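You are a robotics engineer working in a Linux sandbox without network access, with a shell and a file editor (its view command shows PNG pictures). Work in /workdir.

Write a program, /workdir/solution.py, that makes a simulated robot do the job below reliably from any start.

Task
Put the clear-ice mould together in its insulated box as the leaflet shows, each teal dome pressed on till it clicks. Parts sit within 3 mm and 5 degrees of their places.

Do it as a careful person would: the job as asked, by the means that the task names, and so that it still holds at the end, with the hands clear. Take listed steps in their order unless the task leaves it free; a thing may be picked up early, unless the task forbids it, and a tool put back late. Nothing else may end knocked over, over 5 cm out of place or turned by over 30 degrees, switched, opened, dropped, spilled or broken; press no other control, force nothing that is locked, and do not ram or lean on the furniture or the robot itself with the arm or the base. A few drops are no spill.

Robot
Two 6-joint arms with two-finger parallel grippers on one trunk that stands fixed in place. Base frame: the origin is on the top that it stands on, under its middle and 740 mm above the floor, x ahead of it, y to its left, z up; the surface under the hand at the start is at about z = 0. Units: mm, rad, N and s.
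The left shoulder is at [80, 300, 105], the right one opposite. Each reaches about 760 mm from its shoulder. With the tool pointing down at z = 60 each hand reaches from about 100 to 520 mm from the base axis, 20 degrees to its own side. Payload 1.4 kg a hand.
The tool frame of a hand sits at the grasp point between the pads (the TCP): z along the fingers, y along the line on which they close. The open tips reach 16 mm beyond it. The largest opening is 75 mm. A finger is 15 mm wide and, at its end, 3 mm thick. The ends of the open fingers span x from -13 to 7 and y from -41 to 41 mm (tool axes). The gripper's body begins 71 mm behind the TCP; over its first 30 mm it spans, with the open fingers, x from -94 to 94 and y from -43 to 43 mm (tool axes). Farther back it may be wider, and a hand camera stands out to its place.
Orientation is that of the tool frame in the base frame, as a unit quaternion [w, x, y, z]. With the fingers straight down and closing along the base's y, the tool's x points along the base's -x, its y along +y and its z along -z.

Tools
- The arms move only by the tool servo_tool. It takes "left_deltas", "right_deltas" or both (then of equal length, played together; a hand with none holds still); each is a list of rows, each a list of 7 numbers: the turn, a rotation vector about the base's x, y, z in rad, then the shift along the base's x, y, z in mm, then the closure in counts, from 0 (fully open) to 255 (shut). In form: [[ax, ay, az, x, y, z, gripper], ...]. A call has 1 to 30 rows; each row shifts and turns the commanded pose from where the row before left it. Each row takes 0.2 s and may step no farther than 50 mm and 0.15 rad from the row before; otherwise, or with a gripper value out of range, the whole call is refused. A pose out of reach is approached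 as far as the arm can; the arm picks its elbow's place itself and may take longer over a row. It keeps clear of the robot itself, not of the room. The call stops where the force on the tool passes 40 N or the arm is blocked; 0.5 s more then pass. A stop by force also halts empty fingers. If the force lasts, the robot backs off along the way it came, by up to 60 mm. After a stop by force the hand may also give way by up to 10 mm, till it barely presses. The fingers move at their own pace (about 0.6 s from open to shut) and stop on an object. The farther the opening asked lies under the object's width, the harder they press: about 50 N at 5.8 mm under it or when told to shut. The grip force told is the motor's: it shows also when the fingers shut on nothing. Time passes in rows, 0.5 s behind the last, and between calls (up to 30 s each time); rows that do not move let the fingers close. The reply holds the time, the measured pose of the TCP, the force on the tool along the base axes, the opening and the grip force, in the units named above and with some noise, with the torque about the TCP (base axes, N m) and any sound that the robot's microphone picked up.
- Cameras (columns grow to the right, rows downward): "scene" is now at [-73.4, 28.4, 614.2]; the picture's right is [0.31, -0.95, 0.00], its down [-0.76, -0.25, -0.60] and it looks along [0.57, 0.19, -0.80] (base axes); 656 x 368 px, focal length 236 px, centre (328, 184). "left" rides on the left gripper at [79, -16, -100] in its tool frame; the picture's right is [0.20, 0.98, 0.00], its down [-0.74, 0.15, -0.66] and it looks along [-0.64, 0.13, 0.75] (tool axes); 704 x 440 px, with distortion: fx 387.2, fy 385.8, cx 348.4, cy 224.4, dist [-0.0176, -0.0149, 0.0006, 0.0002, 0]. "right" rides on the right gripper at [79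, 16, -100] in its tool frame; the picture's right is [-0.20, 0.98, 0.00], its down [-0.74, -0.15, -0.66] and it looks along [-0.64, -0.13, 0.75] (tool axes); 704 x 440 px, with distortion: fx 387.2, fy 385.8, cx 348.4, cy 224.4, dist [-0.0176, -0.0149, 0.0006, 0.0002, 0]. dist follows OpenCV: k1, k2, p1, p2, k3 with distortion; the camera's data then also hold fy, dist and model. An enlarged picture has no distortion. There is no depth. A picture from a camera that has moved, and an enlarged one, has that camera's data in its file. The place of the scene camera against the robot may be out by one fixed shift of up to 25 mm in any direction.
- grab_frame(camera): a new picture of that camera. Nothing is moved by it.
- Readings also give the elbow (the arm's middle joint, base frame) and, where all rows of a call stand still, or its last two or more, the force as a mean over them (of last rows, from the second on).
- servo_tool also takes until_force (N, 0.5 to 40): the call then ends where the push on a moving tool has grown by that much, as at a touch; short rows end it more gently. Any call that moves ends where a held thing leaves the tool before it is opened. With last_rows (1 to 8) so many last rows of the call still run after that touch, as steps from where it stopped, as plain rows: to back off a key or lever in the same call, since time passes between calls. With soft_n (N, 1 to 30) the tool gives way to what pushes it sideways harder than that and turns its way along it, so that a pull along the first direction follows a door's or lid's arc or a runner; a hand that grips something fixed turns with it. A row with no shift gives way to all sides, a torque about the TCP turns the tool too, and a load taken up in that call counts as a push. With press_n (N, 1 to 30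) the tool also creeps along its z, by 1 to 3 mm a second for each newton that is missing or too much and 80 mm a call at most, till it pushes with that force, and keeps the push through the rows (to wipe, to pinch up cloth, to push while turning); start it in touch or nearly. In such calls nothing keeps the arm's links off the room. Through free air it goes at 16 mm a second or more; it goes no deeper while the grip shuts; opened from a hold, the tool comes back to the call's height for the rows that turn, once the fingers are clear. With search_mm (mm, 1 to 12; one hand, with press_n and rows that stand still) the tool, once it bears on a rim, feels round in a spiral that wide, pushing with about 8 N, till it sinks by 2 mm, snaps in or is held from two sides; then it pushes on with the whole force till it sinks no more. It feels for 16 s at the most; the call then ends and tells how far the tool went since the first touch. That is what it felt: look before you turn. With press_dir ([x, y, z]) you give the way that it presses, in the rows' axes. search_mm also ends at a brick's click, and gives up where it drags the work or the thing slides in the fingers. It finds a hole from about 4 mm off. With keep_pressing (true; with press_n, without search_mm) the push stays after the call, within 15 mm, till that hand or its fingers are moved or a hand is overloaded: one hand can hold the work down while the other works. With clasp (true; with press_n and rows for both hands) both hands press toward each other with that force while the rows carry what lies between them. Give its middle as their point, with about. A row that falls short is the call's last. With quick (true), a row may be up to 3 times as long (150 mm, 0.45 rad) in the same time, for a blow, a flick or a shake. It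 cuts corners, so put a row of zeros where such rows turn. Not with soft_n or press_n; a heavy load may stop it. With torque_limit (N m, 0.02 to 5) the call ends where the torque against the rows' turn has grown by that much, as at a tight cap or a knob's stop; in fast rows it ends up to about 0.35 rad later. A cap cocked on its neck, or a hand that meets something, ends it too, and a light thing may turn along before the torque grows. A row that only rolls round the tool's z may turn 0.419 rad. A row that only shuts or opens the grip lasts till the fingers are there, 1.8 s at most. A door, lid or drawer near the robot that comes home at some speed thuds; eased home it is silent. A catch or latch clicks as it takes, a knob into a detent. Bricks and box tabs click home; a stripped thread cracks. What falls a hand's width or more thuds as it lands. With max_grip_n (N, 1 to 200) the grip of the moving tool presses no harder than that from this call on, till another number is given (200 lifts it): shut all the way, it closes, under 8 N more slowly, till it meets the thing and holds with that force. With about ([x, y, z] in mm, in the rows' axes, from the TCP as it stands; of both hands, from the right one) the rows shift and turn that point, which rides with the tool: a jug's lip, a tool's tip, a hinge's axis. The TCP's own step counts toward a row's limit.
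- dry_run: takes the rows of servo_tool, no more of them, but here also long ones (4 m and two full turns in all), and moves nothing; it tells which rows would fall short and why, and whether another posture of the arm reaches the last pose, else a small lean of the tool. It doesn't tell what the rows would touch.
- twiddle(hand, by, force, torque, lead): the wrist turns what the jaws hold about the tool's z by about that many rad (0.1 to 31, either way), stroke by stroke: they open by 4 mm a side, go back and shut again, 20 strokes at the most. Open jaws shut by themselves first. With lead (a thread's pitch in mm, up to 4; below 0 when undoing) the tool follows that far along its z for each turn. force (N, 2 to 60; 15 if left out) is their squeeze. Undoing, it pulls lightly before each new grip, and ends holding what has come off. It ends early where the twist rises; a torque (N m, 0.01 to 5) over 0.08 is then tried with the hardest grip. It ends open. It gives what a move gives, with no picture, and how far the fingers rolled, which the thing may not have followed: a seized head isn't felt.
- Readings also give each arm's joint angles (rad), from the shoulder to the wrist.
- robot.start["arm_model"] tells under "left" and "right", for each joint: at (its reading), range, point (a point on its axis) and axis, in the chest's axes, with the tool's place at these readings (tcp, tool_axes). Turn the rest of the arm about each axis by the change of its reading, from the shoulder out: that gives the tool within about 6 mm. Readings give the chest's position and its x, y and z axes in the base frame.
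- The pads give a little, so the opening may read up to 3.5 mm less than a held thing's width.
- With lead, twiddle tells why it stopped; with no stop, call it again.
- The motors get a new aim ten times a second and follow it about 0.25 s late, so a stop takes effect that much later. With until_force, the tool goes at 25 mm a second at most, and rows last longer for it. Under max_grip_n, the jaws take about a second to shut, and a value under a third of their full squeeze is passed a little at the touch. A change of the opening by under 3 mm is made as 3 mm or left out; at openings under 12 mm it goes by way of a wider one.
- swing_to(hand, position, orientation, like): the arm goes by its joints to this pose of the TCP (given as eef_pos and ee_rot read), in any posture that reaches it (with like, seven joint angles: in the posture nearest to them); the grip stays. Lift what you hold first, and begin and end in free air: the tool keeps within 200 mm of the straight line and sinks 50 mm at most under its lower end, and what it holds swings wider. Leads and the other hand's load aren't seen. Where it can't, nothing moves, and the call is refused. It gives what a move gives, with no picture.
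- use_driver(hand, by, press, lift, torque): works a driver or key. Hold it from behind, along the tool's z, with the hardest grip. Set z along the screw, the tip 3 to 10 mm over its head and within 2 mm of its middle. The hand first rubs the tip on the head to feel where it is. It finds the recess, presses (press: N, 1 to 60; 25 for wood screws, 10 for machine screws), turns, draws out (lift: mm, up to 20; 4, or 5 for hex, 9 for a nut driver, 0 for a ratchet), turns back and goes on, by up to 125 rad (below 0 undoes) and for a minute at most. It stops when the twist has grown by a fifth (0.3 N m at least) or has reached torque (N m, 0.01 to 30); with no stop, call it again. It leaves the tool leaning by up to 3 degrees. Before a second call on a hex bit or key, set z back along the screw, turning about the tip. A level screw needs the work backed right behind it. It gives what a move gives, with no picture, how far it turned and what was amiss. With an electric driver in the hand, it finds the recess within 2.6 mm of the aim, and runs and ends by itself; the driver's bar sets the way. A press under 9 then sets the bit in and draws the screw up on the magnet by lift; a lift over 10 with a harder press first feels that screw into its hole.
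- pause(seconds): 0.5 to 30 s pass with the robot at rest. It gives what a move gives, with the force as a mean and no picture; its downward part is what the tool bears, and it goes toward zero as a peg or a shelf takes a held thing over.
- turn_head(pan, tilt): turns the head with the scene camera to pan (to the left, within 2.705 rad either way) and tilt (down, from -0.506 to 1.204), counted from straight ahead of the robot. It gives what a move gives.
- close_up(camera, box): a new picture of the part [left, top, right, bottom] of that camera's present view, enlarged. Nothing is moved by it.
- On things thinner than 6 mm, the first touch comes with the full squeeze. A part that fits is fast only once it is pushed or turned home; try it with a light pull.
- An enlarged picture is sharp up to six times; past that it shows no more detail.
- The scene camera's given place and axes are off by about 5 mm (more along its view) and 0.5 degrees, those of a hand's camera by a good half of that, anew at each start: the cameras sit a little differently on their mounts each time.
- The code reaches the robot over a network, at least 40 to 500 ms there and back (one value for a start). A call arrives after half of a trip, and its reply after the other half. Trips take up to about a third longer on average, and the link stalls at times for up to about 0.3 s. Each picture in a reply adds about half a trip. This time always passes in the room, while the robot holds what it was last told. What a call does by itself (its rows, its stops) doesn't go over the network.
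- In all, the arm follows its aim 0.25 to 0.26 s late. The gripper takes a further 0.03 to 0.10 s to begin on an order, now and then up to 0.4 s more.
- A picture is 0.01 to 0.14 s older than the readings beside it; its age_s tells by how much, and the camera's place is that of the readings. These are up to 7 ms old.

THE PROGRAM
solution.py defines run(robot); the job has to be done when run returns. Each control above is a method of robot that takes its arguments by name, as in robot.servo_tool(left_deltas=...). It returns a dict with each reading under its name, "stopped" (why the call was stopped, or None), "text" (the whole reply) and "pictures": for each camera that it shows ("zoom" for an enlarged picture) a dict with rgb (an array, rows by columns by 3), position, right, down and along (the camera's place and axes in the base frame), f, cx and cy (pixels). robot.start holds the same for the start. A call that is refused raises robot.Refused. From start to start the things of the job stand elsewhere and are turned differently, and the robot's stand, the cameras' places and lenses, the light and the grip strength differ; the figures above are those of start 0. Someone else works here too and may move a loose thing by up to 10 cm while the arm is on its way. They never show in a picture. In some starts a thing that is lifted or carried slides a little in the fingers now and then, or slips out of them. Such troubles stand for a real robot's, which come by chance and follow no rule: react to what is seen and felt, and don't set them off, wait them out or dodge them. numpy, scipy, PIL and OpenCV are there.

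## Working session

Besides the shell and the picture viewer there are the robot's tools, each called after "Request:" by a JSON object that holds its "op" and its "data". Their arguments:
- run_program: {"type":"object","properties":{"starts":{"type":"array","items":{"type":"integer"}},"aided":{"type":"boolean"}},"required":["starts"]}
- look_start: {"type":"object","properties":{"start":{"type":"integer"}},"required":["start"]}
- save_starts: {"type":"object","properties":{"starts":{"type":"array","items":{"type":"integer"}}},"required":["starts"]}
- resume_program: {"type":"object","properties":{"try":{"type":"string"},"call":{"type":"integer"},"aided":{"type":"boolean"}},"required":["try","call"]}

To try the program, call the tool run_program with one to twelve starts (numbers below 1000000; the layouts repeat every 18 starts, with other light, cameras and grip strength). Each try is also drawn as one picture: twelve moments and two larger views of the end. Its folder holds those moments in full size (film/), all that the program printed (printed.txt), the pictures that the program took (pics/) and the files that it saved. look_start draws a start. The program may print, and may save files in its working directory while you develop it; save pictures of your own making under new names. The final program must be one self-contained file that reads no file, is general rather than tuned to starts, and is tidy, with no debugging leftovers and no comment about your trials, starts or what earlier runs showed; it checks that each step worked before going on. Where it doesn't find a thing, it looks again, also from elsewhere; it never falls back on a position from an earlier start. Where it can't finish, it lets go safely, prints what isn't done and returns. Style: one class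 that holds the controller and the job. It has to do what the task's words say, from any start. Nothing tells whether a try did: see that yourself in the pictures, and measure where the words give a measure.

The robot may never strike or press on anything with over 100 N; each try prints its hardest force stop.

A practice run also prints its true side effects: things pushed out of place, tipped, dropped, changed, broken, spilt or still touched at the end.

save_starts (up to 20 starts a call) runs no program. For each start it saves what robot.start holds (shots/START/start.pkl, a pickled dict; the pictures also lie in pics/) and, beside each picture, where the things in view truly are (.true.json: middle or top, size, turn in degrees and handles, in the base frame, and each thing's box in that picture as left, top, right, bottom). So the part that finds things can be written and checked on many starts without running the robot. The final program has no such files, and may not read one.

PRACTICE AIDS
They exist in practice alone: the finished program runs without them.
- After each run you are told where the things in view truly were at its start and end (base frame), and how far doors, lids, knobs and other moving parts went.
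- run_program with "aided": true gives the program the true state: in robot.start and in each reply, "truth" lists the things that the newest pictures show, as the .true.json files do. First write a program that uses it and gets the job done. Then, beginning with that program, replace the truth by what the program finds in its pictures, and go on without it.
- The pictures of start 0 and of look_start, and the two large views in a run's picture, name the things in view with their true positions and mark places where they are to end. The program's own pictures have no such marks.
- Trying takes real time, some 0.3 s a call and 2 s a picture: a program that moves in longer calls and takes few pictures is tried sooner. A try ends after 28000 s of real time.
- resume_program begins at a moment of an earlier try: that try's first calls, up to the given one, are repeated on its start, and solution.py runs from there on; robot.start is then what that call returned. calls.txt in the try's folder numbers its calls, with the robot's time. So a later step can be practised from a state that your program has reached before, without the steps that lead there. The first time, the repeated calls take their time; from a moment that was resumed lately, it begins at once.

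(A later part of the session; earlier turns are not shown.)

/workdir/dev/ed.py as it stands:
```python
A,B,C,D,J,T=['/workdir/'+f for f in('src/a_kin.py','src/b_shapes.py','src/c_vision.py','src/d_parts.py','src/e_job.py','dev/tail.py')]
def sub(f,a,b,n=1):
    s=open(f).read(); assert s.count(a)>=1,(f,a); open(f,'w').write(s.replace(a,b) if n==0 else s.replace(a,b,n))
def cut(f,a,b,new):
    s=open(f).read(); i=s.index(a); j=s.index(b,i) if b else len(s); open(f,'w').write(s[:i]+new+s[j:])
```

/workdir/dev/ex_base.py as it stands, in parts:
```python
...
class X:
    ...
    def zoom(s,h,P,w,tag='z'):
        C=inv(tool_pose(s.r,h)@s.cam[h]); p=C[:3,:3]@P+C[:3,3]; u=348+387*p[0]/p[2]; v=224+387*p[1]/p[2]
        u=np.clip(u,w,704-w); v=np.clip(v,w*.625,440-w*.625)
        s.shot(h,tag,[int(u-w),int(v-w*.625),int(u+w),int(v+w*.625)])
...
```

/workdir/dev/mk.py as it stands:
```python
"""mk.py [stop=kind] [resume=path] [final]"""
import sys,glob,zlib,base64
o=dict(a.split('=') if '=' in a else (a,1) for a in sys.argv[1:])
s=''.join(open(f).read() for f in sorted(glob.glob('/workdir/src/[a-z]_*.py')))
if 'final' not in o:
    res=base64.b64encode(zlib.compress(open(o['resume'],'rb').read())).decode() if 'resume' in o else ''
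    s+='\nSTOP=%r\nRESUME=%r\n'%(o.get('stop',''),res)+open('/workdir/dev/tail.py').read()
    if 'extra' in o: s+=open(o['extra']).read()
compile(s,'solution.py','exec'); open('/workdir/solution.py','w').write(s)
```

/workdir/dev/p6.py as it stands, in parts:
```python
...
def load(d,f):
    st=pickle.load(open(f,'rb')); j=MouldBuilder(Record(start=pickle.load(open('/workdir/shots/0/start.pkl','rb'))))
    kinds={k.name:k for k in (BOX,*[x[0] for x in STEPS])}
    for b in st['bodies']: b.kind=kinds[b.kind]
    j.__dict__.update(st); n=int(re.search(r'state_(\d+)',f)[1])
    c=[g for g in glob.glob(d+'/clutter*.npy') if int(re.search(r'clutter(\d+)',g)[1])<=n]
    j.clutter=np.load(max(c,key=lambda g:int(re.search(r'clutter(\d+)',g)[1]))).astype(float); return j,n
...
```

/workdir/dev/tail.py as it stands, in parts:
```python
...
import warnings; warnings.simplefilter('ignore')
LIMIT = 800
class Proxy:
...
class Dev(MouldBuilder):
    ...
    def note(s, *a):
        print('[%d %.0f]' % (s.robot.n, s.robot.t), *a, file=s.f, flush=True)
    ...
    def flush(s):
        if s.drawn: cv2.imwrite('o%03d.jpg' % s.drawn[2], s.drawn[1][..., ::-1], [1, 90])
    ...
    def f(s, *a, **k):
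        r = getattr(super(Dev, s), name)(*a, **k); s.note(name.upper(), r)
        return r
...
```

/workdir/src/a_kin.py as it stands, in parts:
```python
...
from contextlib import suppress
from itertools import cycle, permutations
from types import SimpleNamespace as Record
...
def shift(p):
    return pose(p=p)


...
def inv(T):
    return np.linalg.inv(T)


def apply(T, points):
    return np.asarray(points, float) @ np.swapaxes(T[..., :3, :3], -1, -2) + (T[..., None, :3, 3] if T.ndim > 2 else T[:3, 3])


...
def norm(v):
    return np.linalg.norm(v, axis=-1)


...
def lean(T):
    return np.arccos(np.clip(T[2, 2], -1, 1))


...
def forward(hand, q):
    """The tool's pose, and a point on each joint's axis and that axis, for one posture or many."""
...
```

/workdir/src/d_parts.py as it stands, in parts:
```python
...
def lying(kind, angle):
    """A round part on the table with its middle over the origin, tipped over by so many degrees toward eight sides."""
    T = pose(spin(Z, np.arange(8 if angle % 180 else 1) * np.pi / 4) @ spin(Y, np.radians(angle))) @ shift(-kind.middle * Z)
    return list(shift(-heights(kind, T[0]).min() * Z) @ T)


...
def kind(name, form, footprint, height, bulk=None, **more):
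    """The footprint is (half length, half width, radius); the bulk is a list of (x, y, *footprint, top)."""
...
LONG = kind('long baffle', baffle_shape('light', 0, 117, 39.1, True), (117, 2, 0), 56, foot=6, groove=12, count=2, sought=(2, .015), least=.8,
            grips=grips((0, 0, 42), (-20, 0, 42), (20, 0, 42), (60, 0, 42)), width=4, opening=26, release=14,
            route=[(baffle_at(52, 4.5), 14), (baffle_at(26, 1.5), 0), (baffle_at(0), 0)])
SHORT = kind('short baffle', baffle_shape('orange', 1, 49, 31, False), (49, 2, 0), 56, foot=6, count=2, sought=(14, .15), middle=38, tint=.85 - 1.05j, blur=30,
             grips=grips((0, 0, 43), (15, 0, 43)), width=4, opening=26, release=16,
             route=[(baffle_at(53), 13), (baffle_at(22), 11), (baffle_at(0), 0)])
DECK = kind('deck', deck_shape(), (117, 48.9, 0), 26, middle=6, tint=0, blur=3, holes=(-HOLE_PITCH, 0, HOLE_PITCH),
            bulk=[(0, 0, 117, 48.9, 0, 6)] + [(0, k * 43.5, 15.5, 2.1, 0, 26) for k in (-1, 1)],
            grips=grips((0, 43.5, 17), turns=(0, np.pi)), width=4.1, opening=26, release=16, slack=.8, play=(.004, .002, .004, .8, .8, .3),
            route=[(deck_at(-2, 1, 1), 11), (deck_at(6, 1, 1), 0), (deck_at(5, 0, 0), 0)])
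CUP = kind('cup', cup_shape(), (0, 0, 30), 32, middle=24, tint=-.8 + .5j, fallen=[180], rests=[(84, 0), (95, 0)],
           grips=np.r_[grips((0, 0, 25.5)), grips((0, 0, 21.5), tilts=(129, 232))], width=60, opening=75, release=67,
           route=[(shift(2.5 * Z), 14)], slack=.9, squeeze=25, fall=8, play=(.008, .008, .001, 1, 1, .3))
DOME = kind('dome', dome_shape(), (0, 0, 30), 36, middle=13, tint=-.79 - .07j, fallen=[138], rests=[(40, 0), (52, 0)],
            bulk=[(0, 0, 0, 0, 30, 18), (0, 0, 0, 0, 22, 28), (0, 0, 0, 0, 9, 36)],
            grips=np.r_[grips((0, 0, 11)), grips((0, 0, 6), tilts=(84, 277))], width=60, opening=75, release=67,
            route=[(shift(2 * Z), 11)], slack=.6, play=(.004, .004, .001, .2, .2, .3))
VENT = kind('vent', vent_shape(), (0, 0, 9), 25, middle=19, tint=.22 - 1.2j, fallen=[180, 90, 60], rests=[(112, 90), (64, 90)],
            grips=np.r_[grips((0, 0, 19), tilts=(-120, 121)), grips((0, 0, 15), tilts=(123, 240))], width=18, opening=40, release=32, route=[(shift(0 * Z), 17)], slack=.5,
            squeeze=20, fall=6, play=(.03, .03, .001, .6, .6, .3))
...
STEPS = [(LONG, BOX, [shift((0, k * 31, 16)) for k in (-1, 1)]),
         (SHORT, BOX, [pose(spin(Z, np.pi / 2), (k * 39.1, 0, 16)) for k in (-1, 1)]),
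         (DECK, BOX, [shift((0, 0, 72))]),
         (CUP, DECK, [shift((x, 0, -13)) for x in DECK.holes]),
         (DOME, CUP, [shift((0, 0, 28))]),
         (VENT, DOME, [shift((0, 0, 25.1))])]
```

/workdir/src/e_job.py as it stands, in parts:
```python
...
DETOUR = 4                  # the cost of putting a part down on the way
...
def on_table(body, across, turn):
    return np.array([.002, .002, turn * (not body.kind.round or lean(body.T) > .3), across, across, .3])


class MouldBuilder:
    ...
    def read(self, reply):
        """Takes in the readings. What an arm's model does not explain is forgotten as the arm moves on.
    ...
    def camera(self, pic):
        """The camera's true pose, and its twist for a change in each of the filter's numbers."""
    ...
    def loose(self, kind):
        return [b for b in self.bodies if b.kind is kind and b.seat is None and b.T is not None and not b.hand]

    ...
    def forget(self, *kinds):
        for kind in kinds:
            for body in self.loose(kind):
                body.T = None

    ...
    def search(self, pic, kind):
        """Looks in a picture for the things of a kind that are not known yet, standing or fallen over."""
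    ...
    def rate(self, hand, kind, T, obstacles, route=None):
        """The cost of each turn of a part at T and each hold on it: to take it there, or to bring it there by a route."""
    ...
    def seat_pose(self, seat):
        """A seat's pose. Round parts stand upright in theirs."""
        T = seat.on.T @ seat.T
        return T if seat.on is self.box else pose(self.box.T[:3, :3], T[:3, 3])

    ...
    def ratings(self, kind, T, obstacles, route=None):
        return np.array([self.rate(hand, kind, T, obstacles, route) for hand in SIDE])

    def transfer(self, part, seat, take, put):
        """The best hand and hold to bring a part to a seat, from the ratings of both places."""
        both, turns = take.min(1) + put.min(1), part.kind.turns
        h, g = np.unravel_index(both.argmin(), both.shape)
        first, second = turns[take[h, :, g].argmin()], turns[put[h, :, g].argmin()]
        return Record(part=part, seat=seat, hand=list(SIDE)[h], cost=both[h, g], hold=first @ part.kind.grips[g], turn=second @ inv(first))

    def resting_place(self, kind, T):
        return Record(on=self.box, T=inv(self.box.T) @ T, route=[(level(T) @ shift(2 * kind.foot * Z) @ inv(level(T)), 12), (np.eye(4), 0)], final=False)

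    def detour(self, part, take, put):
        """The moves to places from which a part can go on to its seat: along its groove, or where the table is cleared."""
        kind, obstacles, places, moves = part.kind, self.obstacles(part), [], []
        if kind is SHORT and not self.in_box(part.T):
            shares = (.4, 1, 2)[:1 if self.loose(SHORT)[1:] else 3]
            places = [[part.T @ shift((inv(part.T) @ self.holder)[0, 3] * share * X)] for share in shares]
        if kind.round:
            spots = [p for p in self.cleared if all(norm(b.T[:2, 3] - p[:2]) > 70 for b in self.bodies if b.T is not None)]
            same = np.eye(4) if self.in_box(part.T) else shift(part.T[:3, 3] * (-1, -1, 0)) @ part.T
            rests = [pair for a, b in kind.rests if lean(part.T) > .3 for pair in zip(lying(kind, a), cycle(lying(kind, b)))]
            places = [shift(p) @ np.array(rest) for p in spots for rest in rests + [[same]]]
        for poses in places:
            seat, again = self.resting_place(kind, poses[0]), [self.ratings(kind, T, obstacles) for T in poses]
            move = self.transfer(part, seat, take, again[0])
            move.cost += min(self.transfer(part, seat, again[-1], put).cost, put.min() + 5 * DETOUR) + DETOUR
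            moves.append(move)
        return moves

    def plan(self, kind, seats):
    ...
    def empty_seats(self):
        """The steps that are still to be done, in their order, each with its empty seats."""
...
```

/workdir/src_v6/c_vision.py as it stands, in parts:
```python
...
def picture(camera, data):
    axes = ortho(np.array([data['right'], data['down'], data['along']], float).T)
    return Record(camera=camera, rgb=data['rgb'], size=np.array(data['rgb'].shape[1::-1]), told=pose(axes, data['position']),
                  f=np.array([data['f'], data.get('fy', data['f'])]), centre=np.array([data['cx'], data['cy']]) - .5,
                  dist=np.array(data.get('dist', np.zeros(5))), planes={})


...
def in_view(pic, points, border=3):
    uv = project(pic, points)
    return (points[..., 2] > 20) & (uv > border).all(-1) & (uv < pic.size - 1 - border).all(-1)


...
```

```bash
cd /workdir/dev; cat > t8.py <<'P'
from p6 import *
ims=[];names=[]
for d in sorted(glob.glob('/workdir/runs/022_*'))[int(sys.argv[1])::2]:
    drops=pickle.load(open(d+'/drops.pkl','rb')); states=sorted(glob.glob(d+'/state_*.pkl'),key=lambda f:int(re.search(r'state_(\d+)',f)[1]))
    zooms={f:cv2.imread(f) for f in glob.glob(d+'/pics/*zoom.png')}
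    for n,name,k,origin,truth in drops:
        if name not in('cup','dome'): continue
        im=cv2.imread(d+'/d%d_%s_%d.png'%(n,name,k)); f=next(f for f,z in zooms.items() if z.shape==im.shape and (z==im).all())
        pic=picture('scene',{**json.load(open(f[:-3]+'json')),'rgb':im[...,::-1].copy()})
        j,_=load(d,states[min(n+1,len(states)-1)]); kind={'cup':CUP,'dome':DOME}[name]; j.forget(CUP,DOME,VENT,DECK)
        j.enlarge=lambda pic,*a,**k:pic; t=time.time(); j.search(pic,kind); t=time.time()-t
        tr=[x for x in truth if x['name'].startswith('lower' if kind is CUP else 'upper') and in_view(pic,apply(inv(j.camera(pic)[0]),[x['centre']]),25)[0]]
        out=[]
        for x in tr:
            m=[b for b in j.loose(kind) if norm(apply(b.T,kind.height/2*Z)-x['centre'])<25]
            out.append('%s@%d->'%(x.get('tilt',0),x['centre'][2])+('%.0f(%.0f)'%(np.degrees(lean(m[0].T)),norm(apply(m[0].T,kind.height/2*Z)-x['centre'])) if m else 'none'))
        print(d[-7:],n,name,out,len(j.loose(kind)),'%.1fs'%t,flush=True)
P
(python3 t8.py 0 > /tmp/a0 2>&1 & python3 t8.py 1 > /tmp/a1 2>&1; wait); cat /tmp/a0 /tmp/a1
```

```text
_start0 2 cup ['0@16->0(4)', '180@22->180(8)'] 2 2.0s
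_start0 3 dome ['0@18->0(5)'] 2 0.6s
_start0 4 cup ['0@16->0(4)', '180@22->180(7)', '0@16->0(4)'] 3 3.1s
_start0 5 dome ['0@18->0(4)', '0@18->0(5)'] 2 5.0s
start10 2 cup ['131@30->none', '0@16->0(8)'] 1 2.0s
start10 3 dome ['0@18->0(8)'] 1 3.0s
start10 4 cup ['0@16->0(9)', '0@16->0(9)'] 3 2.5s
_start2 2 cup ['180@16->180(10)'] 1 0.9s
_start2 3 dome ['0@18->0(8)', '138@19->138(9)'] 2 3.4s
_start2 4 cup ['0@16->0(7)'] 2 1.8s
_start2 5 dome ['137@19->138(8)', '138@19->138(9)'] 2 7.1s
_start4 2 cup ['0@16->0(6)', '0@16->0(5)'] 2 1.9s
_start4 3 dome ['0@18->0(6)'] 1 0.3s
_start4 4 cup ['0@16->0(6)', '0@16->0(6)', '0@16->0(5)'] 3 2.9s
_start4 5 dome ['180@18->138(2)'] 1 3.1s
_start6 2 cup ['0@16->0(4)'] 2 1.9s
_start6 3 dome ['0@18->0(3)'] 2 0.7s
_start6 4 cup ['0@16->0(4)', '180@16->180(4)'] 2 2.2s
_start6 5 dome ['0@18->0(2)', '0@18->0(3)'] 2 0.8s
_start1 2 cup ['0@16->0(4)'] 2 1.4s
_start1 3 dome ['0@18->0(5)', '0@18->0(4)'] 2 3.4s
_start1 4 cup ['130@30->none'] 1 1.3s
_start1 5 dome ['0@18->0(5)'] 1 0.5s
start11 2 cup ['0@16->0(4)'] 2 1.8s
start11 3 dome ['137@19->138(4)'] 3 5.2s
start11 4 cup ['0@16->0(4)', '0@16->0(4)'] 2 2.2s
start11 5 dome ['0@18->0(3)'] 1 0.4s
_start3 2 cup ['26@21->none', '0@16->0(5)'] 1 2.0s
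_start3 4 cup ['0@16->0(5)', '180@16->180(5)'] 2 1.9s
_start3 5 dome ['0@18->0(4)'] 2 0.6s
_start5 2 cup ['180@16->180(5)'] 2 1.3s
_start5 3 dome ['0@18->0(5)'] 3 2.6s
_start5 4 cup ['136@29->none', '180@16->none'] 0 1.1s
_start5 5 dome ['0@18->0(6)'] 2 2.5s
_start8 2 cup ['0@16->0(16)'] 1 1.0s
_start8 3 dome ['0@18->0(15)'] 2 0.6s
_start8 4 cup ['180@16->180(14)'] 2 1.8s
_start8 5 dome ['137@19->138(15)'] 1 5.1s
```

```bash
cd /workdir/dev; python3 - <<'P'
from ed import *
sub(D,"fallen=[180], rests=[(84, 0), (95, 0)]","fallen=[180, 132], rests=[(84, 0), (95, 0)]")
sub(D,"fallen=[138], rests=[(40, 0), (52, 0)]","fallen=[138, 180], rests=[(40, 0), (52, 0), (138, 138)]")
sub(J,"""    return np.array([.002, .002, turn * (not body.kind.round or lean(body.T) > .3), across, across, .3])""",
"""    slanted = np.sin(lean(body.T)) > .3
    return np.array([.002 + .03 * slanted] * 2 + [turn * (slanted or not body.kind.round), across, across, .3])""")
P
(python3 t8.py 0 > /tmp/a0 2>&1 & python3 t8.py 1 > /tmp/a1 2>&1; wait); cat /tmp/a0 /tmp/a1 | grep -E "'1[0-9]{2}@|none|->1"
```

```text
_start0 2 cup ['0@16->0(4)', '180@22->180(8)'] 2 4.9s
_start0 4 cup ['0@16->0(4)', '180@22->180(8)', '0@16->0(4)'] 3 8.5s
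start10 2 cup ['131@30->132(7)', '0@16->0(8)'] 2 6.1s
_start2 2 cup ['180@16->180(10)'] 1 3.5s
_start2 3 dome ['0@18->0(8)', '138@19->138(9)'] 2 4.0s
_start2 5 dome ['137@19->138(8)', '138@19->138(9)'] 2 7.5s
_start4 5 dome ['180@18->180(7)'] 1 2.6s
_start6 4 cup ['0@16->0(4)', '180@16->180(4)'] 2 7.0s
_start1 4 cup ['130@30->130(4)'] 2 4.0s
start11 3 dome ['137@19->138(4)'] 3 5.3s
_start3 2 cup ['26@21->130(10)', '0@16->0(5)'] 2 6.4s
_start3 4 cup ['0@16->0(5)', '180@16->180(5)'] 2 6.3s
_start5 2 cup ['180@16->180(5)'] 2 5.0s
_start5 4 cup ['136@29->136(3)', '180@16->none'] 1 4.2s
_start8 4 cup ['180@16->180(14)'] 2 5.7s
_start8 5 dome ['137@19->138(15)'] 1 5.5s
```

```bash
cd /workdir/dev; cat > x_slip.py <<'P'

STEPS[:] = [s for s in STEPS if s[0].name in ('deck', 'cup', 'dome')] + [(k, VENT, []) for k in (LONG, SHORT, VENT)]
class Dropper(Dev):
    cut = None; budget = {'cup': 3, 'dome': 4}; rng = None
    def state(s):
        st = super().state(); st.pop('rng', None); st.pop('cut', None); return st
    def put(s, hand, part, seat, turn):
        if seat.final and s.budget.get(part.kind.name, 0) > 0 and not s.flipped.get(part.kind.name):
            s.budget[part.kind.name] -= 1; s.cut = int(s.rng.choice([1, 2, 3, 4]))
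        return super().put(hand, part, seat, turn)
    flipped = {}
    def plan(s, kind, seats):
        s.flipped[kind.name] = s.flipped.get(kind.name) or any(lean(b.T) > .3 for b in s.loose(kind))
        t = time.process_time(); r = super().plan(kind, seats); s.note('plan cpu %.1f' % (time.process_time() - t)); return r
    def play(s, hand, rows, **o):
        arm = s.arms[hand]
        if s.cut is None or not arm.load: return super().play(hand, rows, **o)
        k, s.cut = s.cut, None
        wide = int(255 * (1 - min(75, arm.load.kind.width + 10) / 75))
        s.read(s.robot.servo_tool(**{hand + '_deltas': [(r if k >= 0 else [0.] * 6) + [255 if i < k else wide] for i, r in enumerate(rows[:max(k, 0) + 3])]}))
        arm.opening = min(75, arm.load.kind.width + 10); arm.command, arm.aim, arm.anchored = forward(hand, arm.q)[0], arm.q, False
        raise InterruptedError
def run(robot):
    j = Dropper(robot); j.rng = np.random.default_rng(int(robot.start['left_eef_pos'][0] * 10))
    try: j.run()
    except Exception:
        j.note(traceback.format_exc()); print(traceback.format_exc()[-200:])
    j.flush(); print('calls', j.robot.n)
P
cat > t9.py <<'P'
from p6 import *
d='/workdir/runs/'+sys.argv[1]
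for f in sorted(glob.glob(d+'/state_*.pkl'),key=lambda f:int(re.search(r'state_(\d+)',f)[1])):
    j,n=load(d,f); kind,seats=j.empty_seats()[0]
    if kind.name not in('cup','dome') or len(seats)!=1: continue
    b=j.loose(kind)[0]; p=b.T[:3,3]*(1,1,0)
    for a in kind.fallen:
      for T in lying(kind,a)[::3]:
        b.T=shift(p)@T; t=time.time()
        try: m=j.plan(kind,seats); print(kind.name,a,m.hand,'tilt %.0f cost %.1f'%(np.degrees(np.arccos(-(b.T@m.hold)[2,2])),m.cost),'final' if m.seat.final else 'rest %.0f'%np.degrees(lean(j.seat_pose(m.seat))),j.seat_pose(m.seat)[:3,3],'%.1fs'%(time.time()-t),flush=True)
        except RuntimeError as e: print(kind.name,a,e)
P
(python3 t9.py 021_start42 > /tmp/a0 2>&1 & python3 t9.py 021_start51 > /tmp/a1 2>&1; wait); cat /tmp/a0 /tmp/a1
```

```text
cup 180 right tilt 45 cost 9.4 rest 95 [187.75  79.87  32.32] 32.4s
cup 132 right tilt 30 cost 26.4 rest 132 [ 492.74 -234.69   41.02] 30.7s
cup 132 no hand can bring a cup to its place
cup 132 no hand can bring a cup to its place
dome 138 right tilt 21 cost 25.2 rest 138 [247.9   75.45  32.76] 55.5s
dome 138 left tilt 45 cost 8.2 rest 52 [178.09 104.02  23.55] 55.9s
dome 138 right tilt 42 cost 10.4 rest 52 [178.09  89.53  23.55] 56.4s
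dome 180 right tilt 21 cost 25.2 rest 180 [247.9   84.14  36.  ] 58.9s
cup 180 left tilt 42 cost 9.2 rest 95 [295.45 134.86  32.32] 31.5s
cup 132 right tilt 3 cost 8.6 rest 95 [295.45 134.86  32.32] 29.8s
cup 132 right tilt 3 cost 11.9 rest 95 [288.06  73.69  32.32] 28.4s
cup 132 left tilt 15 cost 11.0 rest 95 [294.67  12.52  32.32] 29.5s
dome 138 right tilt 6 cost 27.1 rest 138 [ 436.93 -181.37   32.76] 51.5s
dome 138 left tilt 42 cost 11.0 rest 52 [305.11 144.52  23.55] 52.0s
dome 138 right tilt 33 cost 17.9 rest 52 [305.11 144.52  23.55] 51.0s
dome 180 right tilt 12 cost 25.7 rest 138 [306.2  145.62  32.76] 54.0s
```

```bash
cd /workdir/dev; python3 - <<'P'
from ed import *
sub(D,"tilts=(129, 232)","tilts=(90, 271)")
cut(J,"        for poses in places:\n","        return moves\n","""        rate = cache(lambda key: self.ratings(kind, np.frombuffer(key).reshape(4, 4), obstacles))
        rated = [[rate(T.tobytes()) for T in poses] for poses in places]
        onward = np.min([put] + [r[0] + put.min() + DETOUR for poses, r in zip(places, rated) if lean(poses[-1]) < .3 < lean(poses[0])], 0)
        for poses, again in zip(places, rated):
            seat = self.resting_place(kind, poses[0])
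            move = self.transfer(part, seat, take, again[0])
            move.cost += min(self.transfer(part, seat, again[-1], onward).cost, put.min() + 5 * DETOUR + lean(poses[-1])) + DETOUR
            moves.append(move)
""")
sub(A,"from itertools","from functools import cache\nfrom itertools")
P
(python3 t9.py 021_start42 > /tmp/a0 2>&1 & python3 t9.py 021_start51 > /tmp/a1 2>&1; wait); cat /tmp/a0 /tmp/a1; python3 --version
```

```text
cup 180 right tilt 45 cost 9.4 rest 95 [187.75  79.87  32.32] 10.0s
cup 132 right tilt 30 cost 11.4 rest 132 [247.9   84.14  41.02] 9.1s
cup 132 right tilt 33 cost 8.9 rest 84 [224.03  84.14  27.86] 8.9s
cup 132 no hand can bring a cup to its place
dome 138 right tilt 21 cost 11.7 rest 138 [247.9   75.45  32.76] 17.3s
dome 138 left tilt 45 cost 8.2 rest 52 [178.09 104.02  23.55] 17.2s
dome 138 right tilt 42 cost 10.4 rest 52 [178.09  89.53  23.55] 17.5s
dome 180 right tilt 21 cost 11.9 rest 138 [247.9   75.45  32.76] 20.0s
cup 180 left tilt 42 cost 9.2 rest 95 [295.45 134.86  32.32] 9.9s
cup 132 right tilt 3 cost 8.6 rest 95 [295.45 134.86  32.32] 9.0s
cup 132 right tilt 15 cost 11.6 rest 95 [295.06  56.78  32.32] 9.0s
cup 132 left tilt 15 cost 11.0 rest 95 [294.67  12.52  32.32] 8.9s
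dome 138 right tilt 6 cost 13.4 rest 138 [317.73 -10.54  32.76] 16.9s
dome 138 left tilt 42 cost 11.0 rest 52 [305.11 144.52  23.55] 16.7s
dome 138 right tilt 3 cost 12.7 rest 138 [317.73 -10.54  32.76] 17.3s
dome 180 right tilt 15 cost 13.0 rest 138 [312.36 143.07  32.76] 19.9s
Python 3.13.15
```

```bash
cd /workdir; sed -i 's/^LIMIT = 800/LIMIT = 900/' dev/tail.py; python3 dev/mk.py extra=dev/x_slip.py
```

```text
(no output)
```

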